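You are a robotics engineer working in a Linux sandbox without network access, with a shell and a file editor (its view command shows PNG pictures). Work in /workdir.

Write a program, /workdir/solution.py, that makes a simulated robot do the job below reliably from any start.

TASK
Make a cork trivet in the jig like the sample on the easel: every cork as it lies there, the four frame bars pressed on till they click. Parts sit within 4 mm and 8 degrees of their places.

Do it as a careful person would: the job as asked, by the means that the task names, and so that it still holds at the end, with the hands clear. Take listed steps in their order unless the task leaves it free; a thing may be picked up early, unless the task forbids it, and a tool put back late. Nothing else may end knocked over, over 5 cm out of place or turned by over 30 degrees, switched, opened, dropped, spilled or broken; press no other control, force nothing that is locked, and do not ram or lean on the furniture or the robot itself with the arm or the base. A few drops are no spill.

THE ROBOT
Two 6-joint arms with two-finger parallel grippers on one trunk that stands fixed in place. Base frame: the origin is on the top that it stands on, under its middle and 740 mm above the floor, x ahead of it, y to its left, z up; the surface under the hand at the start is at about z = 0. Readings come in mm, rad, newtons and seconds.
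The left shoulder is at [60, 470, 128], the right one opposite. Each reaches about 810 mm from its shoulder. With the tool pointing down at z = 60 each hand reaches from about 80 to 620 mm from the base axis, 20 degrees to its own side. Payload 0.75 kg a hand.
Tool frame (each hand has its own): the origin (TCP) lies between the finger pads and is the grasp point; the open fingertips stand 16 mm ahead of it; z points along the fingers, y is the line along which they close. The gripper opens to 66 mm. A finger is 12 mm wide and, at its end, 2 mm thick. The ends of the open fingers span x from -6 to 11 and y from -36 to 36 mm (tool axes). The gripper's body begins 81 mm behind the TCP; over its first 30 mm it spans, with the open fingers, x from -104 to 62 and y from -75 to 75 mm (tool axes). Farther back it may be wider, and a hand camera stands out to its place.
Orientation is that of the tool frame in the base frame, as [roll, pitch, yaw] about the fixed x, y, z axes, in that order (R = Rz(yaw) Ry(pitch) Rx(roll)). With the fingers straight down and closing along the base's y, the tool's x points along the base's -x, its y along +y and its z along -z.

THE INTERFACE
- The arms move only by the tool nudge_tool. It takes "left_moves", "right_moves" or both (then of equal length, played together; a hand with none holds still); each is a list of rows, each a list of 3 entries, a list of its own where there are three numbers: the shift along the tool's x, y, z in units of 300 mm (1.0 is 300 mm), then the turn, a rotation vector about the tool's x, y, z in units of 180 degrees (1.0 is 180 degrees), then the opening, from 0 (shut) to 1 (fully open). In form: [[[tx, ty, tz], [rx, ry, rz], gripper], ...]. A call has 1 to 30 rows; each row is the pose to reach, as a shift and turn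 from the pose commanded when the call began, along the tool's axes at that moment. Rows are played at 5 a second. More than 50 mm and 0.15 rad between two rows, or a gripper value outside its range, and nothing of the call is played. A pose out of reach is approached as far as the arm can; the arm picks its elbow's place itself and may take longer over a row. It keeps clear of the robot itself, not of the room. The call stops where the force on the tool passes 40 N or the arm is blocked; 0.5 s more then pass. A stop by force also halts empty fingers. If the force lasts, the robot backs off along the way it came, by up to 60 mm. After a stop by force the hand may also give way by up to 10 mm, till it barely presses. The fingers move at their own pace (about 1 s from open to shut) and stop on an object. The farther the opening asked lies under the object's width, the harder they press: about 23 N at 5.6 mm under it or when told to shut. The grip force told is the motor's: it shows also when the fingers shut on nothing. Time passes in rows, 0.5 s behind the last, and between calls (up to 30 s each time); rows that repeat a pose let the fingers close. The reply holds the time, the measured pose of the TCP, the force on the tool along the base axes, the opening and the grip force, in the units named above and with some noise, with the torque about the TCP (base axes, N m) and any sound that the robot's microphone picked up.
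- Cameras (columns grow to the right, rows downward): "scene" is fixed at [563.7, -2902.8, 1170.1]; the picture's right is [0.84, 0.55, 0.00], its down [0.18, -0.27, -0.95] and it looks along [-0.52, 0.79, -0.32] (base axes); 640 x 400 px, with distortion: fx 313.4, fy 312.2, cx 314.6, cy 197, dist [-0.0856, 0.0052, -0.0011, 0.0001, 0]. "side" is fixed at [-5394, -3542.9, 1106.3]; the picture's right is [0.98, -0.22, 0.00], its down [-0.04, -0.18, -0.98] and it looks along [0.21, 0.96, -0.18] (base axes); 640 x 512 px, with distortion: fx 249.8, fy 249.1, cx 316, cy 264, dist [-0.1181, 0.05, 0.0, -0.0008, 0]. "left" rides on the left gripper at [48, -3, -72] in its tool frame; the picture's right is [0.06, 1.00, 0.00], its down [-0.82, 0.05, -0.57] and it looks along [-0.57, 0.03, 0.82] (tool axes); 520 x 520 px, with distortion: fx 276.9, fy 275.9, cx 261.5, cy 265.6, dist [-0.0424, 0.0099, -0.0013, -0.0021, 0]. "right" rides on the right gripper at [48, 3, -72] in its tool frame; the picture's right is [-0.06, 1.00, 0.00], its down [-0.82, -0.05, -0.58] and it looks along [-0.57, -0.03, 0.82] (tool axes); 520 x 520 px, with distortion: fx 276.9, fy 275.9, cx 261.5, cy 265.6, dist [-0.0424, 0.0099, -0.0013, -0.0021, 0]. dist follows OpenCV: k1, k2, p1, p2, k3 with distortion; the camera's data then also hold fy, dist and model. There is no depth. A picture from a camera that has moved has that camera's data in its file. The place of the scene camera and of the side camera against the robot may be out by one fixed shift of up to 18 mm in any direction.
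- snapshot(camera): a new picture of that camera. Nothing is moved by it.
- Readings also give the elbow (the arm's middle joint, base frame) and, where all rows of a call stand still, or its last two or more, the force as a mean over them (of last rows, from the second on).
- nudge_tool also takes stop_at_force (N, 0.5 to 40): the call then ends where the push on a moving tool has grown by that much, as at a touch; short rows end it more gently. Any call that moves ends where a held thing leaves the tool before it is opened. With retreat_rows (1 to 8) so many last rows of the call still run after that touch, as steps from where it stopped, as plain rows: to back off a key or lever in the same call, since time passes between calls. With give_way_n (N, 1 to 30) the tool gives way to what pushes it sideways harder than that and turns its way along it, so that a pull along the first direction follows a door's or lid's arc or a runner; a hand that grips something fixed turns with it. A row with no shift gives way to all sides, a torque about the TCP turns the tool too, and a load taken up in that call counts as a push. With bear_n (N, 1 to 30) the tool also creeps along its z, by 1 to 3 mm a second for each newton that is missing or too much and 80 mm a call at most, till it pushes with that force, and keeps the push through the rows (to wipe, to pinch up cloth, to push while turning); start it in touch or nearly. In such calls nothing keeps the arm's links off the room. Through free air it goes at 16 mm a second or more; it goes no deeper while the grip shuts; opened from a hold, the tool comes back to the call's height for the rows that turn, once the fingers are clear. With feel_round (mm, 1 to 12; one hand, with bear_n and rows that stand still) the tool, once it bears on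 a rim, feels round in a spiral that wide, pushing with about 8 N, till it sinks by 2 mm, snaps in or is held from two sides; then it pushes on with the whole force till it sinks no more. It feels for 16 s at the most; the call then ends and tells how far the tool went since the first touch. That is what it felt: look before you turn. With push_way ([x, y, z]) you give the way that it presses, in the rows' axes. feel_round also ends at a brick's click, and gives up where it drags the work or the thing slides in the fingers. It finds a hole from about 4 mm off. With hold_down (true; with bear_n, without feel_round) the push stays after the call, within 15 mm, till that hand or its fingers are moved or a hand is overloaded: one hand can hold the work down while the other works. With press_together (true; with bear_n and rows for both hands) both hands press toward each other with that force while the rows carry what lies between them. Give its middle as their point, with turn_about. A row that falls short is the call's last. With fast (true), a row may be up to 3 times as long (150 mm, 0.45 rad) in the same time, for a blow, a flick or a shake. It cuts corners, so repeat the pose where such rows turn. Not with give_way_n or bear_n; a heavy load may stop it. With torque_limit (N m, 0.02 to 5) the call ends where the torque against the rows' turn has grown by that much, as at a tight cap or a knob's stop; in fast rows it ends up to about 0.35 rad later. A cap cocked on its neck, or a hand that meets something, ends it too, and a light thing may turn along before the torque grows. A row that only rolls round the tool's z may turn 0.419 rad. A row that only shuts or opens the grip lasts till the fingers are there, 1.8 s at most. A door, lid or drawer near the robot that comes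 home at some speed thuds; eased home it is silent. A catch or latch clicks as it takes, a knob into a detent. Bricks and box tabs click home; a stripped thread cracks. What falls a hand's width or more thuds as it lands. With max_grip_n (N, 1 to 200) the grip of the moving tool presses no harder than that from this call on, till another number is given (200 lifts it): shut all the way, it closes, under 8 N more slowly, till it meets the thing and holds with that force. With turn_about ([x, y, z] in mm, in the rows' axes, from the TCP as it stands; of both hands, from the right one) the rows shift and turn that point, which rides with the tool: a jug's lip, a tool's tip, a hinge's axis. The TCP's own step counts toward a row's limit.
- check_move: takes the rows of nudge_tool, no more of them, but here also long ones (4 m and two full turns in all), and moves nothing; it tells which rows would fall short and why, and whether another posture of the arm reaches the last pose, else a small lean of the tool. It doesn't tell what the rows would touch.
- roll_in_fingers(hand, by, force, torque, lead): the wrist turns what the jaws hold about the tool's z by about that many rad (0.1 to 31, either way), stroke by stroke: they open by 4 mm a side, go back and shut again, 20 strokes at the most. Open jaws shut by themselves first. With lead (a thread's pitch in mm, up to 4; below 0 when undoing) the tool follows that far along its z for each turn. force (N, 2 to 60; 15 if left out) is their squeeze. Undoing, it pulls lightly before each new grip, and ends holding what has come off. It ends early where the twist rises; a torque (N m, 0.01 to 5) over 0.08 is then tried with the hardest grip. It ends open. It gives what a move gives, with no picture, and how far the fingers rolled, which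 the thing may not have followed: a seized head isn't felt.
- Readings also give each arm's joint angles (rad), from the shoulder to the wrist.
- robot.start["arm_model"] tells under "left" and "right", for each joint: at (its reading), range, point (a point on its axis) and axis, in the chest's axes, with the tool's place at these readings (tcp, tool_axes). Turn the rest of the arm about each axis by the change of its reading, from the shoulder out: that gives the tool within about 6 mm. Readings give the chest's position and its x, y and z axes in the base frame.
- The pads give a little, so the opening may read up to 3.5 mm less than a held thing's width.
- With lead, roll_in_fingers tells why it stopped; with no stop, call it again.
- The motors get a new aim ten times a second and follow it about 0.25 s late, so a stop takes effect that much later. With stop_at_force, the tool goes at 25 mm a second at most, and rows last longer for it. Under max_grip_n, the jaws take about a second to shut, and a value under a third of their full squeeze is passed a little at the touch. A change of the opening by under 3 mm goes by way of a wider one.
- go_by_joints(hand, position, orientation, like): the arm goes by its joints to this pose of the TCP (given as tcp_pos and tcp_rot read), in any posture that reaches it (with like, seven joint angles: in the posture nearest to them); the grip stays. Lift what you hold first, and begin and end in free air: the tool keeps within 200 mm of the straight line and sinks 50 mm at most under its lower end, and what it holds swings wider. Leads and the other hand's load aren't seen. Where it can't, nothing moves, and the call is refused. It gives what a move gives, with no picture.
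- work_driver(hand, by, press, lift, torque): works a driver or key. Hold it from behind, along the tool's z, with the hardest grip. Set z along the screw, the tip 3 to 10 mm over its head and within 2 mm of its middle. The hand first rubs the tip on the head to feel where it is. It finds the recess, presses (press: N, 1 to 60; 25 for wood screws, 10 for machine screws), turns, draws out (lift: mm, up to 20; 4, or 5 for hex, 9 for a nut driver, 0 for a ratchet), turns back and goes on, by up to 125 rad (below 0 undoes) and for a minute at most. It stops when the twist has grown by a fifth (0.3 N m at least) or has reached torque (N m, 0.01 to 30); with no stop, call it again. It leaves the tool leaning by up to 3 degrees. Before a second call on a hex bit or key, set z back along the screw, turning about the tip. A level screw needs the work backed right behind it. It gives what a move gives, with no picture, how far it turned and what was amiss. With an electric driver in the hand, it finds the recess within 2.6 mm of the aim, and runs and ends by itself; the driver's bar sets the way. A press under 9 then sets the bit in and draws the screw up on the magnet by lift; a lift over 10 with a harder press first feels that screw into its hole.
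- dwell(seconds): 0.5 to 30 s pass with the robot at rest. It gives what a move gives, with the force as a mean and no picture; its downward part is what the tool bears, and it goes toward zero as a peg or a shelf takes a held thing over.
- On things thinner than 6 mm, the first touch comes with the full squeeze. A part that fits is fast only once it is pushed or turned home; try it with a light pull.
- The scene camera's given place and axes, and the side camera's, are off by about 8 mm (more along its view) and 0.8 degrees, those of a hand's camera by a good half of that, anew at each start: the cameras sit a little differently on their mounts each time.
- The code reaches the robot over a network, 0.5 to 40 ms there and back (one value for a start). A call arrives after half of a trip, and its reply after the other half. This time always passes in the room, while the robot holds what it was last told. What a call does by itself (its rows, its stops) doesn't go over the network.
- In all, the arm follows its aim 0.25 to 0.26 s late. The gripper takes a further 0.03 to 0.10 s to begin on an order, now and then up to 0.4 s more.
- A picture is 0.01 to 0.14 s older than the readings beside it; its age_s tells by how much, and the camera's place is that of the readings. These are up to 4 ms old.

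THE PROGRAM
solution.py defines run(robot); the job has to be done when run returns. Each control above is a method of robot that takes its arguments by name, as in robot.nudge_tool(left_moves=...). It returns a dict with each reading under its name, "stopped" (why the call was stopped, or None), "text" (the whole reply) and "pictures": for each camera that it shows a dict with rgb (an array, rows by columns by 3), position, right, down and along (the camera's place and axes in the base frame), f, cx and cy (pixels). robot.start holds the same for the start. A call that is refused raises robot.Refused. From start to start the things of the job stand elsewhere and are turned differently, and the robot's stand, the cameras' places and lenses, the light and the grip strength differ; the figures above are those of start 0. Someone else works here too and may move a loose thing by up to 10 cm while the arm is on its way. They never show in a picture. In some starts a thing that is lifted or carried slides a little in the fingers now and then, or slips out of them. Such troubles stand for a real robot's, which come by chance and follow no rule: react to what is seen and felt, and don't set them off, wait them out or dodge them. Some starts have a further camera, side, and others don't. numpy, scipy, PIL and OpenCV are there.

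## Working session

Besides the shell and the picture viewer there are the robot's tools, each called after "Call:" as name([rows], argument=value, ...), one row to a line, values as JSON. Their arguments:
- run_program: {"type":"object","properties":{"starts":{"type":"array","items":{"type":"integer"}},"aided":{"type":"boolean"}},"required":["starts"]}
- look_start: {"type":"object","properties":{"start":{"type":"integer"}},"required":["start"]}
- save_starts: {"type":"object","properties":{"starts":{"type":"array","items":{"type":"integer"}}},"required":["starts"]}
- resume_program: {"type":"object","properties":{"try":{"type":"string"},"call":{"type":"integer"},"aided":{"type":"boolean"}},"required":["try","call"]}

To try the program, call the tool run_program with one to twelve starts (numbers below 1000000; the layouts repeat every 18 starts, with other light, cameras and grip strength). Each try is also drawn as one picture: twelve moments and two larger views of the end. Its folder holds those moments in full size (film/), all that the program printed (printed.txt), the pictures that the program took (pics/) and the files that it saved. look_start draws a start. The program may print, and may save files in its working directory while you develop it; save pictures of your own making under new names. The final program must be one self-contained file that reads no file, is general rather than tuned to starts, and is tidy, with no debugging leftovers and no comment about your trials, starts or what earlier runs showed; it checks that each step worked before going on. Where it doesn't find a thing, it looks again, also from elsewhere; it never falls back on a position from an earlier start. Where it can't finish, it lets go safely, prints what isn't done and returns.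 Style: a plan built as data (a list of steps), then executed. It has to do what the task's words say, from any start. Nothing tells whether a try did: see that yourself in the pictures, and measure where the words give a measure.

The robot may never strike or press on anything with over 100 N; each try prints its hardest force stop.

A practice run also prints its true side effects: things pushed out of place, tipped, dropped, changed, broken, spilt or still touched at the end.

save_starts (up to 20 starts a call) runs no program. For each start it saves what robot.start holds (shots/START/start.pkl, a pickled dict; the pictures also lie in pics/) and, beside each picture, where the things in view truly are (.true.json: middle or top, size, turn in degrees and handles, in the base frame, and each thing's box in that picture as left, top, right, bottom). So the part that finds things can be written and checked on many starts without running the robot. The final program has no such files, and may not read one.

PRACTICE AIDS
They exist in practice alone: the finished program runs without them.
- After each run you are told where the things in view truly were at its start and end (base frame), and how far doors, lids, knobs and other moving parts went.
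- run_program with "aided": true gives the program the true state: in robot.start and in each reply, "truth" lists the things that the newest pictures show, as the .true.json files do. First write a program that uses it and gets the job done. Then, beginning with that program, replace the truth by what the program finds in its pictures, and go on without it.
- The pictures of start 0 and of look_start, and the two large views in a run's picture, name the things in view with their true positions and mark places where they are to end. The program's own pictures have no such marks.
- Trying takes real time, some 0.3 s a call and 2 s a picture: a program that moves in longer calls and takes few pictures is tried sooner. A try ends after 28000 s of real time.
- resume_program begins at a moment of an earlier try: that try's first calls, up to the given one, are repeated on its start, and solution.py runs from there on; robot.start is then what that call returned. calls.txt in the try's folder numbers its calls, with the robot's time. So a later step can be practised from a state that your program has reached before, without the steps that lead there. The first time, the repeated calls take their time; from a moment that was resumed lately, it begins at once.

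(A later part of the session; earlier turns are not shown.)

```bash
cd /workdir && cp -r src src_022 && cat src/p1*.py src/p2*.py src/p3*.py
```

```text
"""Make a cork trivet in the jig like the sample on the easel.

Each arm first calibrates itself by looking at the board and at its own fingers. The hand
cameras then find the parts and read the sample, a plan is drawn up as a list of steps, and
each step is carried out and checked by sight. Lengths are in mm and angles in rad; poses
are 4 x 4 matrices.
"""
import itertools
from contextlib import suppress
from dataclasses import dataclass, field
from functools import cache, cached_property, partial

import cv2
import numpy as np
from scipy.optimize import least_squares, minimize
from scipy.spatial.transform import Rotation


class Trouble(Exception):
    """Something did not go as it should."""


# ---------------------------------------------------------------------------- geometry

def shift(x=0.0, y=0.0, z=0.0):
    pose = np.eye(4)
    pose[:3, 3] = x, y, z
    return pose


def turn(x=0.0, y=0.0, z=0.0):
    pose = np.eye(4)
    pose[:3, :3] = cv2.Rodrigues(np.array([x, y, z], float))[0]
    return pose


def planar(x, y, yaw, z=0.0):
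    return shift(x, y, z) @ turn(z=yaw)


def from_twist(v):
    return shift(*v[:3]) @ turn(*v[3:])


def to_twist(pose):
    return np.r_[pose[:3, 3], Rotation.from_matrix(pose[:3, :3]).as_rotvec()]


def inverse(pose):
    result = np.eye(4)
    result[:3, :3] = pose[:3, :3].T
    result[:3, 3] = -pose[:3, :3].T @ pose[:3, 3]
    return result


def apply(pose, points):
    return np.asarray(points, float) @ pose[:3, :3].T + pose[:3, 3]


def yaw_of(pose):
    return np.arctan2(pose[1, 0], pose[0, 0])


def wrap(angle, period=2 * np.pi):
    return (angle + period / 2) % period - period / 2


def norm(v, axis=-1):
    return np.linalg.norm(v, axis=axis)


def unit(v):
    v = np.asarray(v, float)
    return v / np.maximum(norm(v), 1e-9)[..., None]


def grid(*axes):
    return np.stack(np.meshgrid(*axes, indexing="ij"), -1).astype(float)


# ---------------------------------------------------------------------------- the arms

UPPER_ARM, ELBOW_BEND, FOREARM, HAND = 305.9, 0.1974, 300.0, 199.3
JOINT_LOW = np.array([-2.9, -1.7, 0.68, -1.4, 0.25, -2.95])   # the elbow keeps off full stretch
JOINT_HIGH = np.array([2.9, 1.17, 2.9, 1.4, 2.14, 2.95])
LONGEST_REACH, FULL_OPENING = 586.0, 66.0
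TIPS = shift(3.4, 0, 16)                # the point between the fingertips, in the tool frame
DOWN = turn(y=np.pi)                    # fingers down, closing along y
CAMERA_MOUNT = {
    "left": shift(47.5, -3, -71.5) @ turn(-0.4901, -0.4613, 1.4603),
    "right": shift(47.5, 3, -71.7) @ turn(-0.4693, -0.4978, 1.5750),
}
# Expected size of an arm's errors: six joint zeros, the sag of three joints, the camera mount.
ERROR_SIZE = np.r_[0.04, 0.03, 0.03, 0.07, 0.05, 0.08, [0.004] * 3, [4.0] * 3, [0.008] * 3]
SHOULDER_BAND_SLOPE = np.array([-57e-6, 30e-6])     # sag and friction grow with each mm of reach


class Arm:
    """One arm: its geometry, its errors as calibrated, and the friction in its joints.

    Joint angles q are as the motors read them. Poses are the true ones, of the fingertips.
    """

    def __init__(self, robot, side):
        self.robot, self.side = robot, side
        self.shoulder = np.add(robot.start["chest position"],
                               robot.start["arm_model"][side]["point"][1])
        self.outward = np.sign(self.shoulder[1])
        self.errors = np.zeros(len(ERROR_SIZE))
        self.reading = robot.start
        self.grip = 1.0
        self.load = None                # the part held, with its pose in the fingertips' frame
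        self.clicks = 0                 # catches heard to take, less those heard to come undone
        self.table_colours = []
        # To move, a joint needs its command to lead it by band[0] +- band[1].
        self.band = np.array([[0, -19, -7, 0, 0, 0], [2.4, 17, 7.5, 1.5, 3.5, 3.5]]).T / 1000
        self.band_spread = np.einsum("j,ab->jab", np.array([1, 4, 3, 2, 2, 2]) ** 2 / 1e6, np.eye(2))
        self.command = self.forward(self.q + self.lead(self.q, 0))
        self.in_step = False

    def forward(self, q):
        """The tool frame at these joint angles."""
        return (shift(*self.shoulder) @ turn(z=q[0]) @ turn(y=q[1] + ELBOW_BEND)
                @ shift(z=UPPER_ARM) @ turn(y=q[2] - ELBOW_BEND) @ shift(z=FOREARM)
                @ turn(z=q[3]) @ turn(y=q[4]) @ turn(z=q[5]) @ shift(z=HAND))

    @staticmethod
    def bend(reach, height):
        """Shoulder and elbow angles that put the wrist there."""
        cosine = (reach ** 2 + height ** 2 - UPPER_ARM ** 2 - FOREARM ** 2) / (2 * UPPER_ARM * FOREARM)
        elbow = np.arccos(np.clip(cosine, -1, 1))
        inner = np.arctan2(FOREARM * np.sin(elbow), UPPER_ARM + FOREARM * np.cos(elbow))
        return np.arctan2(reach, height) - inner - ELBOW_BEND, elbow + ELBOW_BEND

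    def backward(self, tool):
        """The joint angles for this tool frame."""
        wrist = tool[:3, 3] - HAND * tool[:3, 2] - self.shoulder
        waist = np.arctan2(wrist[1], wrist[0])
        shoulder, elbow = self.bend(norm(wrist[:2]), wrist[2])
        m = (turn(z=waist) @ turn(y=shoulder + elbow)).T[:3, :3] @ tool[:3, :3]
        return np.array([waist, shoulder, elbow, np.arctan2(m[1, 2], m[0, 2]),
                         np.arccos(np.clip(m[2, 2], -1, 1)), np.arctan2(m[2, 1], -m[2, 0])])

    @staticmethod
    def joint_error(q, errors):
        upper, fore, hand = np.sin([q[1] + ELBOW_BEND, q[1] + q[2], q[1] + q[2] + q[4]])
        sag = errors[6:9] * [2 * upper + fore, fore + 0.3 * hand, hand]
        return errors[:6] + [0, sag[0], sag[1], 0, sag[2], 0]

    def mount(self, errors=None):
        errors = self.errors if errors is None else errors
        return CAMERA_MOUNT[self.side] @ from_twist(errors[9:])

    def camera_at(self, q, errors=None):
        errors = self.errors if errors is None else errors
        return self.forward(q + self.joint_error(q, errors)) @ self.mount(errors)

    def pose_at(self, q):
        return self.forward(q + self.joint_error(q, self.errors)) @ TIPS

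    def joints_for(self, pose):
        true = self.backward(pose @ inverse(TIPS))
        return true - self.joint_error(true - self.errors[:6], self.errors)

    @property
    def q(self):
        tool = shift(*self.reading[self.side + "_tcp_pos"])
        tool[:3, :3] = Rotation.from_euler("xyz", self.reading[self.side + "_tcp_rot"]).as_matrix()
        return self.backward(tool)

    @property
    def pose(self):
        return self.pose_at(self.q)

    @property
    def opening(self):
        return self.reading[self.side + "_opening"]

    def send(self, commands):
        """Plays commanded tool frames; it is trouble if the arm stops or falls short."""
        rows, last = [], self.command
        for command in commands:
            step = to_twist(inverse(last) @ command)
            count = int(max(norm(step[:3]) / 48, norm(step[3:]) / 0.145)) + 1
            rows += [last @ from_twist(step * (k + 1) / count) for k in range(count)]
            last = command
        while rows:
            steps = np.array([to_twist(inverse(self.command) @ row) for row in rows[:30]])
            count = int(np.argmax(np.r_[norm(steps[:, 3:]) > 2.9, True]))
            moves = [[(s[:3] / 300).tolist(), (s[3:] / np.pi).tolist(), float(self.grip)]
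                     for s in steps[:count]]
            self.reading = self.robot.nudge_tool(**{self.side + "_moves": moves})
            self.command, rows = rows[count - 1], rows[count:]
            heard = str(self.reading.get("heard"))
            self.clicks += heard.count("snap") + heard.count("click") - heard.count("pop")
            faults = [why for name, why in self.reading.items() if name == "stopped" or "out of reach" in name]
            if any(faults):
                self.command, self.in_step = self.forward(self.q), False
                raise Trouble(f"the {self.side} arm fell short: {next(filter(None, faults))}")

    def get_in_step(self):
        """Sets the robot's commanded pose to a known one. Only for free air."""
        if not self.in_step:
            angles = Rotation.from_matrix(self.command[:3, :3]).as_euler("xyz")
            with suppress(self.robot.Refused):
                self.reading = self.robot.go_by_joints(
                    hand=self.side, position=self.command[:3, 3].tolist(),
                    orientation=angles.tolist(), like=self.reading[self.side + "_joint angles"])
                self.in_step = not self.reading["stopped"]

    def lead(self, q, way):
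        """How far each joint's command must lead it against weight and friction."""
        band = self.band.copy()
        band[1] += SHOULDER_BAND_SLOPE * (self.spread(q)[1] - 400)
        return band[:, 0] + way * band[:, 1]

    def follow(self, path, learn=True):
        """Moves through joint angles, each joint led by as much as it needs."""
        start = self.q
        commands, behind, way = [], start, np.zeros(6)
        for q in path:
            moving = np.abs(q - behind) > 0.0008
            way, behind = np.where(moving, np.sign(q - behind), way), np.where(moving, q, behind)
            commands.append(self.forward(q + self.lead(q, way)))
        self.send(commands)
        if learn:
            self.learn_friction(way, norm(path[-1] - start), len(path))

    def learn_friction(self, way, travel, rows):
        """A Kalman update of each joint's band from the lead at which it came to rest."""
        surprise = self.backward(self.command) - self.q - self.lead(self.q, way)
        drift = np.array([0.7, 1.5, 1.5, 1.5, 1.5, 1.5]) ** 2 / 1e6 * (0.05 + min(4 * travel, 2.0))
        noise = np.array([1.6, 3.5, 4, 2.5, 4, 3]) ** 2 / 1e6 * (1 + (10 * travel / rows) ** 2)
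        for j in range(6):
            spread = self.band_spread[j] + np.diag([drift[j], drift[j] / 8])
            if way[j]:
                h = np.array([1.0, way[j]])
                gain = spread @ h / (h @ spread @ h + noise[j])
                self.band[j] += gain * np.clip(surprise[j], -0.012, 0.012)
                spread -= np.outer(gain, h @ spread)
            self.band_spread[j] = spread
        self.band[:, 1] = np.clip(self.band[:, 1], 0.0005, [0.006, 0.03, 0.012, 0.006, 0.008, 0.008])

    def line(self, goal, step):
        """Joint angles along the straight way from here to a pose."""
        here = self.pose
        move = to_twist(inverse(here) @ goal)
        count = int(max(norm(move[:3]) / step, norm(move[3:]) / 0.08)) + 1
        return [np.clip(self.joints_for(here @ from_twist(move * (k + 1) / count)), JOINT_LOW - 0.08, JOINT_HIGH + 0.03)
                for k in range(count)]

    def slide(self, goal, step=8.0, learn=True):
        self.follow(self.line(goal, step), learn)

    def settle(self, goal, tolerance, step=8.0):
        """Slides to a pose and nudges the hand until it rests this near to it; tells how near it got."""
        for attempt in range(7):
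            path = self.line(goal, 3.0 if attempt else step)
            self.follow(path + path[-1:])
            miss = norm((self.pose - goal)[:3, 3] * [1, 1, 0.4])
            LOG("    settle", attempt, (self.pose - goal)[:3, 3])  # dev
            if miss < tolerance * (1 + 0.1 * attempt) or (attempt and miss > 6):
                break
        return miss

    @staticmethod
    def spread(q):
        """A posture as waist angle, the wrist's reach and height, and the hand's three angles."""
        reach = UPPER_ARM * np.sin(q[1] + ELBOW_BEND) + FOREARM * np.sin(q[1] + q[2])
        height = UPPER_ARM * np.cos(q[1] + ELBOW_BEND) + FOREARM * np.cos(q[1] + q[2])
        return np.array([q[0], reach, height, q[3], q[1] + q[2] + q[4], q[5]])

    def gather(self, waist, reach, height, roll, pitch, spin):
        shoulder, elbow = self.bend(reach, height)
        q = np.array([waist, shoulder, elbow, roll, pitch - shoulder - elbow, spin])
        return np.clip(q, JOINT_LOW - 0.08, JOINT_HIGH + 0.03)

    def drawn_in(self, q, reach, rise, swing):
        """This posture with the wrist raised, swung round the shoulder and no farther out than reach."""
        posture = self.spread(q) + [swing, 0, rise, 0, 0, 0]
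        posture[1] = min(posture[1], reach, np.sqrt(max(LONGEST_REACH ** 2 - posture[2] ** 2, 0)))
        return self.gather(*posture)

    def sweep(self, start, end, step=32.0):
        """Joint angles along an arc round the shoulder, with the wrist's height changing evenly."""
        a, b = self.spread(start), self.spread(end)
        change = b - a
        far = norm(change * [max(a[1], b[1]), 1, 1, HAND, HAND, 0])
        count = int(max(far / step, (abs(change[5] - change[0]) + norm(change[3:5])) / 0.13)) + 1
        return [self.gather(*(a + change * (k + 1) / count)) for k in range(count)]

    def set_opening(self, opening):
        self.grip = float(np.clip(opening / FULL_OPENING, 0, 1))
        rows = int(abs(opening - self.opening) / 13) + 2
        self.send([self.command] * rows)


# ---------------------------------------------------------------------------- pictures

TABLE_COLOUR = np.array([0.635, 1.0, 0.935])


def finger_corners(opening):
    """For each finger, two corners of its tip and the edges that run up from them (tool frame)."""
    return [(*apply(TIPS, [[5, s * (0.505 * opening + 1.9), 0], [-5, s * 0.505 * opening, 0]]),
             np.array([0.2, s * 0.43, -1]), np.array([-0.36, s * 0.1, -1])) for s in (-1, 1)]


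class Picture:
    """A picture from a hand camera, with the true pose of that camera."""

    def __init__(self, arm):
        data = arm.robot.snapshot(camera=arm.side)["pictures"][arm.side]
        self.arm, self.opening = arm, arm.opening
        self.rgb = cv2.GaussianBlur(data["rgb"].astype(np.float32), (0, 0), 0.5)
        self.balance()
        self.focal = np.array([data["f"], data.get("fy", data["f"])])
        self.middle = np.array([data["cx"], data["cy"]])
        self.distortion = np.array(data.get("dist", np.zeros(5)), float)
        read = shift(*data["position"])
        axes = np.array([data["right"], data["down"], data["along"]]).T
        read[:3, :3] = Rotation.from_matrix(axes).as_matrix()
        self.q = arm.backward(read @ inverse(CAMERA_MOUNT[arm.side]))

    def balance(self):
        """Evens out the camera's colour cast and notes its exposure, both by the table's colour."""
        pixels = self.rgb[::6, ::6].reshape(-1, 3)
        red, green, blue = pixels.T
        table = pixels[(green > 1.25 * red) & (blue > 0.8 * green) & (green > 70)]
        if len(table) > 800:
            self.arm.table_colours.append(np.median(table, axis=0))
        seen = np.array(self.arm.table_colours or [150 * TABLE_COLOUR])
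        self.rgb *= TABLE_COLOUR / np.median(seen / seen[:, 1:2], axis=0)
        self.brightness = seen[-1, 1]

    @cached_property
    def colours(self):
        """Where each colour shows, and where the picture shows anything but the black robot."""
        red, green, blue = np.moveaxis(self.rgb + 1, -1, 0)
        g, b = green / red, blue / green
        paleness = g + 0.1 * np.log(green / self.brightness)
        robot = (self.rgb.max(-1) < 95) & (np.ptp(self.rgb, axis=-1) < 6 + 0.15 * green)
        masks = dict(
            table=(g > 1.2) & (b > 0.78), wall=(g > 1.1) & (b < 0.78), warm=g < 1.1,
            red=(g < 0.62) & (b > 0.92), brown=(g > 0.45) & (paleness < 0.65) & (b > 0.48) & (b < 0.9),
            pale=(paleness > 0.65) & (g < 1.12) & (b > 0.47) & (b < 0.74 + 0.004 * np.maximum(green - 215, 0)),
            gold=(g > 0.55) & (g < 1.08) & (b < 0.47),
            white=(g > 0.85) & (g < 1.1) & (b > 0.8) & (green > 110))
        colours = {name: mask & ~robot for name, mask in masks.items()}
        colours["cork"] = colours["pale"] | colours["red"]
        colours["dark"] = red < 0.78 * cv2.morphologyEx(red, cv2.MORPH_CLOSE, np.ones((17, 17)))
        robot = cv2.erode(robot.astype(np.uint8), np.ones((5, 5))) | self.fingers
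        colours["seen"] = 1 - cv2.dilate(robot, np.ones((9, 9)))
        return colours

    @cached_property
    def fingers(self):
        """A mask of the two wedges that the fingers take up."""
        mask = np.zeros(self.rgb.shape[:2], np.uint8)
        for near, far, outer, inner in finger_corners(self.opening):
            a, b, c, d = self.pixels(apply(inverse(self.arm.mount()), [near + 30 * outer, near, far, far + 30 * inner]))
            corners = [b + 900 * unit(a - b), b, c, c + 900 * unit(d - c)]
            cv2.fillConvexPoly(mask, np.array(corners, np.int32), 1)
        return mask

    @property
    def pose(self):
        return self.arm.camera_at(self.q)

    def pixels(self, points):
        """Where points of the camera's frame show; far outside if they are not before it."""
        depth = np.maximum(points[..., 2], 1e-3)
        x, y = points[..., 0] / depth, points[..., 1] / depth
        k1, k2, p1, p2, k3 = self.distortion
        r2 = np.minimum(x * x + y * y, 3.0)
        scale = 1 + r2 * (k1 + r2 * (k2 + r2 * k3))
        bent = np.stack([x * scale + 2 * p1 * x * y + p2 * (r2 + 2 * x * x),
                         y * scale + 2 * p2 * x * y + p1 * (r2 + 2 * y * y)], -1)
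        return np.where(r2[..., None] < 3.0, bent * self.focal + self.middle, -1000.0)

    def project(self, points):
        return self.pixels(apply(inverse(self.pose), points))


def sample(image, pixels, outside=0.0):
    """The image's values at an array of pixels of any shape."""
    flat = np.reshape(pixels, (-1, 2)).astype(np.float32)
    padded = np.resize(flat, (len(flat) // 1024 + 1, 1024, 2))
    values = cv2.remap(np.asarray(image, np.float32), padded, None, cv2.INTER_LINEAR, borderValue=(outside,) * 4)
    return values.reshape((-1,) + image.shape[2:])[:len(flat)].reshape(pixels.shape[:-1] + image.shape[2:])


def edge(start, end, outward, kind=0, spacing=3.0):
    """Rows of point, tangent, outward direction and kind along a straight edge."""
    start, end = np.array(start, float), np.array(end, float)
    count = max(2, int(norm(end - start) / spacing))
    points = start + (np.arange(count)[:, None] + 0.5) / count * (end - start)
    return np.c_[points, np.tile(np.r_[unit(end - start), outward, kind], (count, 1))]


def moved_edges(pose, edges):
    rotation = pose[:3, :3].T
    return np.c_[apply(pose, edges[:, :3]), edges[:, 3:6] @ rotation, edges[:, 6:9] @ rotation, edges[:, 9]]


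@dataclass
class Fit:
    """The pose of a thing in a camera's frame, and how well the picture bears it out."""
    pose: np.ndarray
    information: np.ndarray
    kinds: np.ndarray
    matched: np.ndarray
    visible: np.ndarray

    def count(self, *kinds):
        return int(self.matched[np.isin(self.kinds, kinds)].sum())

    def share(self, *kinds):
        """How much of these edges was found, of what is in view (a third of them at the least)."""
        chosen = np.isin(self.kinds, kinds)
        return self.count(*kinds) / max(self.visible[chosen].sum(), chosen.sum() / 3)


def find_edges(picture, edges, judge, radius, clear):
    """Searches across each model edge (camera frame) for the step in colour that judge likes.

    judge(inside, outside, step, kinds) gives the strength of the step and where it may count;
    clear is a mask of where the thing is not hidden.
    """
    points = edges[:, :3]
    centre = picture.pixels(points)
    along = unit(picture.pixels(points + 0.1 * edges[:, 3:6]) - centre)
    across = np.c_[-along[:, 1], along[:, 0]]
    across *= np.sign(np.sum((picture.pixels(points + 0.1 * edges[:, 6:9]) - centre) * across, 1))[:, None]
    offsets = np.arange(-radius - 3.5, radius + 3.6, 0.5)
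    profile = sample(picture.rgb, centre[:, None] + across[:, None] * offsets[:, None], np.nan)
    inside, outside = profile[:, 1:-11] + 1, profile[:, 11:-1] + 1
    strength, allowed = judge(inside, outside, profile[:, 8:-4] - profile[:, 4:-8], edges[:, 9:])
    strength = np.nan_to_num(strength)
    before, here, after = strength[:, :-2], strength[:, 1:-1], strength[:, 2:]
    offsets = offsets[7:-7]
    score = here * allowed[:, 1:-1] * (here >= before) * (here >= after) * (1 - 0.5 * (offsets / radius) ** 2)
    best = np.arange(len(edges)), score.argmax(1)
    fraction = (before - after)[best] / np.minimum((before - 2 * here + after)[best], -1e-6)
    found = centre + across * (offsets[best[1]] + 0.25 * np.clip(fraction, -1, 1))[:, None]
    visible = sample(clear, centre) > 0.5
    return found, across, (score[best] > 0) & visible, visible


def fit_edges(picture, guess, outline, judge, doubt, radii, clear=None):
    """Moves a thing from its guessed pose (camera frame) until its outline lies on the picture's.

    outline(eye) gives the edges as seen from a point of the thing's frame; doubt is how far off
    the guess may be, along and about the thing's axes.
    """
    move, clear = np.zeros(6), 1 - picture.fingers if clear is None else clear
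    for radius in radii:
        pose = guess @ from_twist(move)
        edges = outline(inverse(pose)[:3, 3])
        found, across, usable, visible = find_edges(picture, moved_edges(pose, edges), judge, radius, clear)

        def misses(v):
            shown = picture.pixels(apply(guess @ from_twist(v), edges[:, :3]))
            return np.sum((shown - found) * across, 1) * usable

        steps = np.diag([1e-2] * 3 + [1e-4] * 3)
        slopes = np.array([(misses(move + s) - misses(move)) / s.sum() for s in steps]).T
        for scale in max(radius / 6, 0.4) * np.array([2, 1.4, 1, 1, 1]):
            miss = misses(move)
            weight = 1 / (scale ** 2 + miss ** 2) / 4
            information = slopes.T @ (slopes * weight[:, None])
            prior = 1 / np.square(doubt)
            move = move - np.linalg.solve(information + np.diag(prior), slopes.T @ (weight * miss) + prior * move)
    matched = usable & (np.abs(misses(move)) < 1.0)
    return Fit(guess @ from_twist(move), information, edges[:, 9], matched, visible)
```

```bash
cd /workdir && cat src/p4*.py src/p5*.py src/p8*.py
```

```text
# ---------------------------------------------------------------------------- board and fingers

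BOARD_HALF, BOARD_TOP, BAR_TOP, JIG_HALF, JIG_TOP, JIG_END = 78.0, 8.0, 24.0, 94.4, 6.0, 49.1
QUARTERS = [turn(z=k * np.pi / 2) for k in range(4)]


def board_outline(eye, bars=(), jig=True):
    """The board's rim (kind 0), or that of the frame bars on it (1), and the jig's corners (2)."""
    edges = []
    for quarter in QUARTERS:
        rim = edge((BOARD_HALF, -76, BOARD_TOP), (BOARD_HALF, 76, BOARD_TOP), (1, 0, 0))
        for bar in bars:
            rim[bar.covers(apply(quarter, rim[:, :3]), 0.5), 2::7] = BAR_TOP, 1
        if eye @ quarter[:3, 0] > BOARD_HALF:           # from outside, the foot of the side shows
            rim[:, 2], rim[:, 9] = np.where(np.abs(rim[:, 1]) < JIG_END, 0, JIG_TOP), 0
        corners = [edge(*ends, 2) for s in (-1, 1) for ends in (
            [(JIG_HALF, s * 50, JIG_TOP), (JIG_HALF, s * 93.5, JIG_TOP), (1, 0, 0)],
            [(81, s * JIG_END, JIG_TOP), (93.5, s * JIG_END, JIG_TOP), (0, -s, 0)])]
        edges.append(moved_edges(quarter, np.vstack([rim] + corners * jig)))
    return np.vstack(edges)


def judge_board(inside, outside, step, kinds):
    red, green, blue = np.moveaxis(inside, -1, 0)
    wood = ((blue < 0.95 * red) & (green > np.where(kinds, 0.45, 0.68) * red) & (green < 1.08 * red)
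            & (outside[..., 2] > 0.7 * outside[..., 0]) & (outside[..., 1] > 0.85 * outside[..., 0]))
    steel = (blue > 0.72 * red) & (green < 1.3 * red) & (outside[..., 1] / outside[..., 0] > 1.2 * green / red)
    change = 2 * step / (inside + outside)
    strength = np.where(kinds < 2, change[..., 2] - change[..., 0], -step[..., 0] / red)
    return strength, np.where(kinds < 2, wood, steel) & (outside[..., 1] > 0.25 * green) & (strength > 0.1)


def finger_outline(opening):
    """Three edges of each finger as its own camera sees them, in the tool frame."""
    edges = []
    for s, (near, far, outer, inner) in zip((-1, 1), finger_corners(opening)):
        edges += [edge(near + 2 * outer, near + 26 * outer, (1, 0, 0.5), 0, 1.5),
                  edge(far + 2 * inner, far + 30 * inner, (0, -s, 0), 1, 1.5),
                  edge(far + [1, 0, 0], far + [9, 0, 0], (0, -s, 0), 2, 0.7)]
    return np.vstack(edges)


def judge_finger(inside, outside, step, kinds):
    strength = step.max(-1) / (inside.max(-1) + 15)
    return strength, (inside.max(-1) < 75) & (strength > 0.5)


def fit_fingers(picture):
    """The tool frame in the camera's frame, from the outline of the open fingers."""
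    edges, mount = finger_outline(picture.opening), picture.arm.mount()
    dark = cv2.GaussianBlur((picture.rgb.max(-1) < 55).astype(np.float32), (0, 0), 1.5)
    steps = np.arange(-12, 12.1, 1.5)
    shifts = grid(steps, steps, steps).reshape(-1, 1, 3)
    contrast = 0
    for s in (-1, 1):
        points = edges[::3, :3] + s * 1.5 * unit(edges[::3, 6:9]) + shifts
        contrast = contrast - s * sample(dark, picture.pixels(apply(inverse(mount), points))).mean(1)
    guess = inverse(mount) @ shift(*shifts[contrast.argmax(), 0])
    return fit_edges(picture, guess, lambda eye: edges, judge_finger, [3] * 3 + [0.01] * 3, (5, 3, 2), np.ones_like(dark))


def search_board(picture, centre, reach):
    """The board's rough pose: a wooden square with the bare table all round it."""
    red, green, blue = np.moveaxis(picture.rgb, -1, 0)
    wood = (red > blue + 15) & (green > 0.75 * red) & (green < 1.08 * red) & (green > 70)
    table = (green > 1.3 * red) & (green > 50)
    steps = np.arange(-reach - 110, reach + 110.1, 3.0)
    top_view = sample(wood.astype(np.float32) - table,
                      picture.project(grid(centre[0] + steps, centre[1] + steps, [BOARD_TOP])[:, :, 0]))
    best = -np.inf, None
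    for yaw in np.radians(np.arange(-45, 45, 5)):
        local = np.abs(apply(turn(z=-yaw), grid(*[np.arange(-36, 37) * 3.0] * 2, [0])[:, :, 0])[..., :2])
        inner, rim = local.max(-1) < BOARD_HALF, (local.max(-1) < 96) & (local.min(-1) < JIG_END)
        pattern = np.where(inner, 1 / inner.sum(), -1.0 * rim / (rim & ~inner).sum()).astype(np.float32)
        score = cv2.matchTemplate(top_view, pattern, cv2.TM_CCORR)
        i, j = np.unravel_index(score.argmax(), score.shape)
        if score[i, j] > best[0]:
            best = score[i, j], planar(centre[0] + steps[i + 36], centre[1] + steps[j + 36], yaw)
    return best


def whitener(information, extra):
    """Scales a pose's miss to standard deviations, with this much doubt added to the fit's."""
    spread = np.linalg.inv(information + np.diag([1e-4] * 3 + [1.0] * 3)) + np.diag(np.square(extra))
    return np.linalg.cholesky(np.linalg.inv(spread)).T


class Calibration:
    """Estimates the board's pose and both arms' errors from all sightings so far."""

    def __init__(self, arms):
        self.arms, self.board = arms, None
        self.board_sightings, self.finger_sightings = [], []

    def sightings_by(self, arm):
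        return sum(seen[0] is arm for seen in self.board_sightings)

    def see_fingers(self, picture):
        fit = fit_fingers(picture)
        good = fit.count(0) >= 20 and fit.count(1) >= 24 and fit.count(2) >= 12
        if good:
            weights = whitener(fit.information, [0.1] * 3 + [0.002] * 3)
            self.finger_sightings.append((picture.arm, fit.pose, weights))
        return good

    def see_board(self, picture):
        """Adds a sighting of the empty board and the jig; tells whether they were seen."""
        if self.sightings_by(picture.arm) >= 4:
            guess, doubt, radii, needed = self.board, [2, 2, 2, 0.01, 0.01, 0.01], (6, 3, 2), 60
        else:
            centre, reach = ((300, 0), 250) if self.board is None else (self.board[:2, 3], 90)
            score, guess = search_board(picture, centre, reach)
            if score < 0.9:
                return False
            if self.board is not None:
                guess = guess @ turn(z=np.pi / 2 * np.round(wrap(yaw_of(self.board) - yaw_of(guess)) / (np.pi / 2)))
            doubt, radii, needed = [15, 15, 25, 0.1, 0.1, 0.1], (12, 8, 5, 3, 2), 130
        fit = fit_edges(picture, inverse(picture.pose) @ guess, board_outline, judge_board, doubt, radii)
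        LOG("see board", fit.matched.sum(), to_twist(inverse(guess) @ picture.pose @ fit.pose))  # dev
        if fit.matched.sum() < needed:
            return False
        if self.board is None:
            self.board = guess
        self.board_sightings.append((picture.arm, picture.q, fit.pose, whitener(fit.information, [0.25] * 3 + [0.002] * 3)))
        self.update()
        return True

    def update(self):
        """Refits both arms' errors and the board's pose."""
        def unpack(v):
            errors = dict(zip(self.arms, v[:-3].reshape(2, -1) * ERROR_SIZE))
            return errors, planar(v[-3] * 10, v[-2] * 10, v[-1] / 20)

        def misses(v):
            errors, board = unpack(v)
            rows = [weights @ to_twist(inverse(arm.camera_at(q, errors[arm]) @ seen) @ board)
                    for arm, q, seen, weights in self.board_sightings]
            rows += [weights @ to_twist(inverse(arm.mount(errors[arm]) @ seen))
                     for arm, seen, weights in self.finger_sightings]
            return np.concatenate(rows + [v[:-3]])

        start = np.concatenate([arm.errors / ERROR_SIZE for arm in self.arms]
                               + [self.board[:2, 3] / 10, [yaw_of(self.board) * 20]])
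        errors, self.board = unpack(least_squares(misses, start, loss="soft_l1", f_scale=3, max_nfev=12).x)
        for arm in self.arms:
            arm.errors = errors[arm]


# ---------------------------------------------------------------------------- getting about

def box_points(xs, ys, zs):
    return grid(xs, ys, zs).reshape(-1, 3)


@cache
def hand_points(opening=FULL_OPENING):
    """Points on the hull of the hand, in the fingertips' frame: the body and the two wedges of the fingers."""
    return np.vstack([BODY_POINTS] + [box_points(xs, [-opening / 2 - flare, opening / 2 + flare], [z])
                                      for xs, flare, z in (([0], 3, 0), ([-18, 12], 19, -40), ([-32, 20], 37, -76))])


# The rail, the camera, its bracket and the wrist.
BODY_POINTS = np.vstack([
    box_points([-38, 10, 59], [-78, -39, 0, 39, 78], [-95, -127]), box_points([30, 59], [-24, 24], [-76]),
    box_points([75], [-24, 24], [-92, -127]), box_points([-121, -80], [-32, 32], [-97, -161]),
    box_points([-48, 42], [-45, 45], [-170, -215])])
UPPER_ARM_POINTS = np.vstack([box_points([-12], [-14, 14], [310]), box_points([45, 75], [-42, 42], [300])])
SAMPLE_HEIGHT, SAMPLE_LEAN = 85.0, np.radians(55)
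TALLEST_PART, CRUISE_HEIGHT = 35.0, 50.0
# How far the wrist may be drawn in, raised and swung aside on its way; the lowest and shortest first.
DETOURS = sorted(itertools.product((600, 480, 400, 330), (0, 25, 70, 130, 200), (0, 0.3, -0.3, 0.6, -0.6)),
                 key=lambda detour: -0.2 * detour[0] + detour[1] + 250 * abs(detour[2]))


def hand_pose(point, yaw=0.0, tilt=0.0):
    return shift(*point) @ turn(z=yaw) @ DOWN @ turn(y=tilt)


def leaning(arm, pose, lean, pivot=None):
    """The pose with the wrist leant towards the shoulder, about the fingertips or another point."""
    pivot = pose[:3, 3] if pivot is None else pivot
    x, y = unit(pivot[:2] - arm.shoulder[:2])
    return shift(*pivot) @ turn(lean * y, -lean * x) @ shift(*-pivot) @ pose


def raised(pose, height):
    return shift(z=height) @ pose


class Room:
    """What the hands must keep off: the easel, the walls and the robot itself."""

    def __init__(self, arms):
        self.arms = arms
        self.easel = None               # its pose on the table, under the sample's middle
        # Walls, by direction and distance. Until seen, they may stand right beside the arms.
        self.walls = [((0, arm.outward), abs(arm.shoulder[1]) + 100) for arm in arms]

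    def clearance(self, points):
        x, y, z = points.T
        gaps = [np.hypot(x, y) - 55]
        for arm in self.arms:
            radius = norm(points[:, :2] - arm.shoulder[:2])
            gaps += [np.maximum(radius - 100, z - 20), np.maximum(radius - 60, z - 170)]
        gaps += [distance - points[:, :2] @ way for way, distance in self.walls]
        if self.easel is not None:
            x, y, z = apply(inverse(self.easel), points).T
            face = (z - SAMPLE_HEIGHT) * np.cos(SAMPLE_LEAN) - x * np.sin(SAMPLE_LEAN) - 34
            gaps.append(np.max([face, -72 - x, x - 99, np.abs(y) - 96, z - 197], axis=0))
        return np.min(gaps)

    @staticmethod
    def hull(arm, q, opening=FULL_OPENING):
        """Points on the outside of the arm and its hand."""
        true = q + arm.joint_error(q, arm.errors)
        upper_arm = shift(*arm.shoulder) @ turn(z=true[0]) @ turn(y=true[1])
        return np.vstack([apply(upper_arm, UPPER_ARM_POINTS), apply(arm.pose_at(q), hand_points(opening))])

    def room_at(self, arm, pose, margin=0.0, opening=FULL_OPENING):
        """The arm's clearance with its hand at this pose; below zero where it cannot get there."""
        q = arm.joints_for(pose)
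        if np.any(q < JOINT_LOW + margin) or np.any(q > JOINT_HIGH - margin):
            return -100.0
        over_parts = 2 * (apply(pose, BODY_POINTS)[:, 2].min() - TALLEST_PART)
        return min(self.clearance(self.hull(arm, q, opening)), self.guard(arm, q), over_parts)

    @staticmethod
    def guard(arm, q):
        """How far the hand is from where the robot, going by its readings, holds it off the arm's foot."""
        points = apply(arm.forward(q) @ TIPS, hand_points())
        return np.maximum(norm(points[:, :2] - arm.shoulder[:2]) - 92, points[:, 2] - 180).min()

    def path_clearance(self, arm, path):
        """How near the arm and its load come to anything, the things on the table included."""
        points = [self.hull(arm, q) for q in path]
        if arm.load is not None:
            points += [apply(arm.pose_at(q), arm.load.corners()) for q in path]
        points = np.vstack(points)
        return min(self.clearance(points), 2 * (points[:, 2].min() - CRUISE_HEIGHT) + 25, *(self.guard(arm, q) for q in path))

    def route(self, arm, goal):
        """The lowest and most direct way to a pose that keeps clear."""
        start, end = arm.q, arm.joints_for(goal)
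        wanted = min(25, self.path_clearance(arm, [start]) - 2, self.path_clearance(arm, [end]) - 2)
        best = -np.inf, None
        for detour in DETOURS:
            stops = [start, arm.drawn_in(start, *detour), arm.drawn_in(end, *detour), end]
            path = [q for a, b in zip(stops, stops[1:]) if norm(a - b) > 1e-3 for q in arm.sweep(a, b)] or [end]
            clearance = self.path_clearance(arm, path)
            if clearance >= wanted:
                return path
            best = max(best, (clearance, path), key=lambda option: option[0])
        if best[0] < min(wanted, 5):
            raise Trouble(f"the {arm.side} arm finds no free way")
        return best[1]

    def travel(self, arm, goal):
        arm.get_in_step()
        path = self.route(arm, goal)
        arm.follow(path + path[-1:])

    def viewpoint(self, arm, point, distance, yaws, tilt=0.0):
        """A pose within reach from which the point shows above the fingertips."""
        point = np.asarray(point, float)
        for lean in (0, 0.12, -0.12, 0.24, -0.24, 0.36, 0.48, 0.6, 0.72):
            for yaw in yaws:
                pose = hand_pose(point, yaw, tilt) @ shift(0.14 * distance - 32, 0, -distance)
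                pose = leaning(arm, pose, lean, point)
                if self.room_at(arm, pose, 0.04) > 25:
                    return pose
        return None


# ---------------------------------------------------------------------------- choosing grips

HOVER = 48.0
TILTS = (0, 0.15, -0.15, 0.3, -0.3, 0.45, -0.45, 0.6, -0.6)
LEANS = (0, 0.12, -0.12, 0.24, -0.24, 0.36, -0.36)
HALF_TURNS = (np.eye(4), turn(z=np.pi))
# A bar is held near its top and off its middle, where a cork's round side leaves room for a finger.
BAR_GRIP = shift(-30, 0, 2.5)
FINGER_ROOM = 11.0                      # by this much the fingers open wider than the part they take
AWKWARD = 2.0


@dataclass
class Move:
    """How one arm takes a part to a goal."""
    cost: float
    arm: Arm
    part: Part
    grip: np.ndarray                    # the fingertips' pose on the part as it lies
    held: np.ndarray                    # the part's pose in the fingers once they are shut
    goal: np.ndarray
    final: bool

    @property
    def taking(self):
        return self.part.pose @ self.grip


def alike(kind, pose, turns):
    """The poses in which a part looks the same as in this one."""
    rolls = TILTS if kind in CORKS else (0,)
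    return [pose @ spin @ turn(y=roll) for spin in turns for roll in rolls]


def ways_to_lie(kind, pose):
    return alike(kind, pose, [turn(z=k * np.pi / 6) for k in range(12)] if kind == "gold" else HALF_TURNS)


def ways_to_sit(kind, pose):
    return alike(kind, pose, QUARTERS if kind == "gold" else HALF_TURNS if kind in CORKS else HALF_TURNS[:1])


@cache
def grips(kind):
    """The fingertips' poses in a part's frame. In the last of a bar's, the camera sees only a part of it."""
    if kind in CORKS:
        return [DOWN @ shift(z=3)]
    places = [shift(z=4)] if kind == "gold" else [BAR_GRIP @ half for half in HALF_TURNS]
    return [place @ DOWN @ turn(y=tilt) for place in places for tilt in TILTS]


def angle_between(a, b):
    return norm(to_twist(inverse(a) @ b)[3:])


class Planner:
    """Finds the arm and the grip for a move, and a spot to stop at where one move will not do.

    Ways to take or to put a part are dicts: for an arm and the number of a grip, they give
    the least effort and the hand's pose that has it.
    """

    def __init__(self, room, loose):
        self.room, self.loose = room, loose
        self.failures = []              # the arms and poses at which something went wrong

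    def effort(self, arm, pose, opening):
        """How awkward it is to come down on this pose of the hand; infinite where it cannot be done."""
        room = self.room.room_at(arm, pose, 0.02, opening)
        if room > 6:
            room = min(room, self.room.room_at(arm, raised(pose, HOVER), 0.02))
        if room <= 6:
            return np.inf
        q = arm.joints_for(pose)
        failures = sum(arm is other and norm((pose - failed)[:2, 3]) < 20 and angle_between(pose, failed) < 0.25
                       for other, failed in self.failures)
        return 4 * (1 + pose[2, 2]) + max(0, 1 - room / 25) + 1.5 * max(0, 1 - q[2]) + 0.03 * abs(q[5]) + 0.7 * failures

    def effort_to_take(self, arm, part, hand):
        """The effort of a pose at which the open fingers must also miss the table and the other parts."""
        opening = part.width + FINGER_ROOM
        hand = raised(hand, max(0, HALF_SIZE[part.kind][2] - part.place[2]))    # the arm's errors can make it seem sunk
        fingers = apply(hand, box_points([-5, 5], [-opening / 2 - 2, opening / 2 + 2], [0]))
        effort = self.effort(arm, hand, opening) if fingers[:, 2].min() > 1.5 else np.inf
        if np.isfinite(effort):
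            effort += 3 * sum(other is not part and other.covers(fingers, 1).any() for other in self.loose)
        return effort

    def takes(self, part, keys, leans=LEANS):
        """The ways to take a part. Where the hand must lean sideways, the pads square the part up."""
        ways, holds = {}, grips(part.kind)
        for (arm, k), lean in itertools.product(keys, leans):
            if ways.get((arm, k), [np.inf])[0] > 0.5 + 3 * abs(lean):
                for pose in ways_to_lie(part.kind, part.pose):
                    hand = pose @ holds[k] @ turn(x=lean)
                    effort = self.effort_to_take(arm, part, hand) + 3 * abs(lean)
                    if effort < ways.get((arm, k), [np.inf])[0]:
                        ways[arm, k] = effort, hand
        return ways

    def puts(self, kind, poses, keys):
        ways, holds = {}, grips(kind)
        for (arm, k), pose in itertools.product(keys, poses):
            effort = self.effort(arm, pose @ holds[k], 2 * HALF_SIZE[kind][1] + FINGER_ROOM) + 0.6 * (k >= len(TILTS))
            if effort < ways.get((arm, k), [np.inf])[0]:
                ways[arm, k] = effort, pose @ holds[k]
        return ways

    @staticmethod
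    def join(part, takes, puts, final):
        """The best move from these ways to take and to put, or None."""
        moves = []
        for arm, k in [key for key in takes if key in puts]:
            (to_take, taking), (to_put, putting), held = takes[arm, k], puts[arm, k], inverse(grips(part.kind)[k])
            moves.append(Move(to_take + to_put * (1.5 if final else 1), arm, part, inverse(part.pose) @ taking, held, putting @ held, final))
        return min(moves, key=lambda move: move.cost, default=None)

    def first_move(self, part, goal, free_spots):
        """The move that takes a part to its goal or, failing that, to a spot from which it can get there."""
        kind = part.kind
        keys = list(itertools.product(self.room.arms, range(len(grips(kind)))))
        puts = self.puts(kind, ways_to_sit(kind, goal), keys)
        move = self.join(part, self.takes(part, puts, LEANS[:3]), puts, True)
        if move is not None and move.cost < AWKWARD:
            return move
        takes = self.takes(part, keys)

        def awkwardness(spot):
            reach = [min(abs(norm(arm.shoulder[:2] - spot[:2, 3]) - 420) for arm, _ in ways) for ways in (takes, puts)]
            return 3 * max(reach) + norm(spot[:2, 3] - part.place[:2]) + norm(spot[:2, 3] - goal[:2, 3])

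        options = [] if move is None else [(move.cost - 1.0, move)]
        for spot in sorted(free_spots(kind), key=awkwardness)[:400] if takes and puts else []:
            there = Part(kind, spot)
            onward = self.join(there, self.takes(there, puts, [0]), puts, True)
            first = onward and self.join(part, takes, self.puts(kind, alike(kind, spot, HALF_TURNS), takes), False)
            if first:
                options.append((first.cost + onward.cost, first))
            if len(options) >= 8:
                break
        return min(options, key=lambda option: option[0], default=(0, None))[1]

    def nearest_spot(self, arm, spots):
        """The nearest of these spots at which the arm can lay down its load as it holds it."""
        for spot in sorted(spots, key=lambda spot: norm((spot - arm.pose)[:2, 3])):
            for pose in alike(arm.load.kind, spot, HALF_TURNS):
                if self.effort(arm, pose @ inverse(arm.load.pose), FULL_OPENING) < AWKWARD:
                    return pose
        raise Trouble("there is no room to lay the part down")

    def pressing(self, point, active):
        """The arm and the pose with which to press on a point."""
        poses = [hand_pose(point, k * np.pi / 6, tilt) for k in range(12) for tilt in TILTS[:5]]
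        costs = {(arm, k): self.effort(arm, pose, 0) + (0.1 * angle_between(arm.pose, pose) if arm is active else 1)
                 for arm in self.room.arms for k, pose in enumerate(poses)}
        arm, k = min(costs, key=costs.get)
        if np.isinf(costs[arm, k]):
            raise Trouble("neither arm can press there")
        return arm, poses[k]
```

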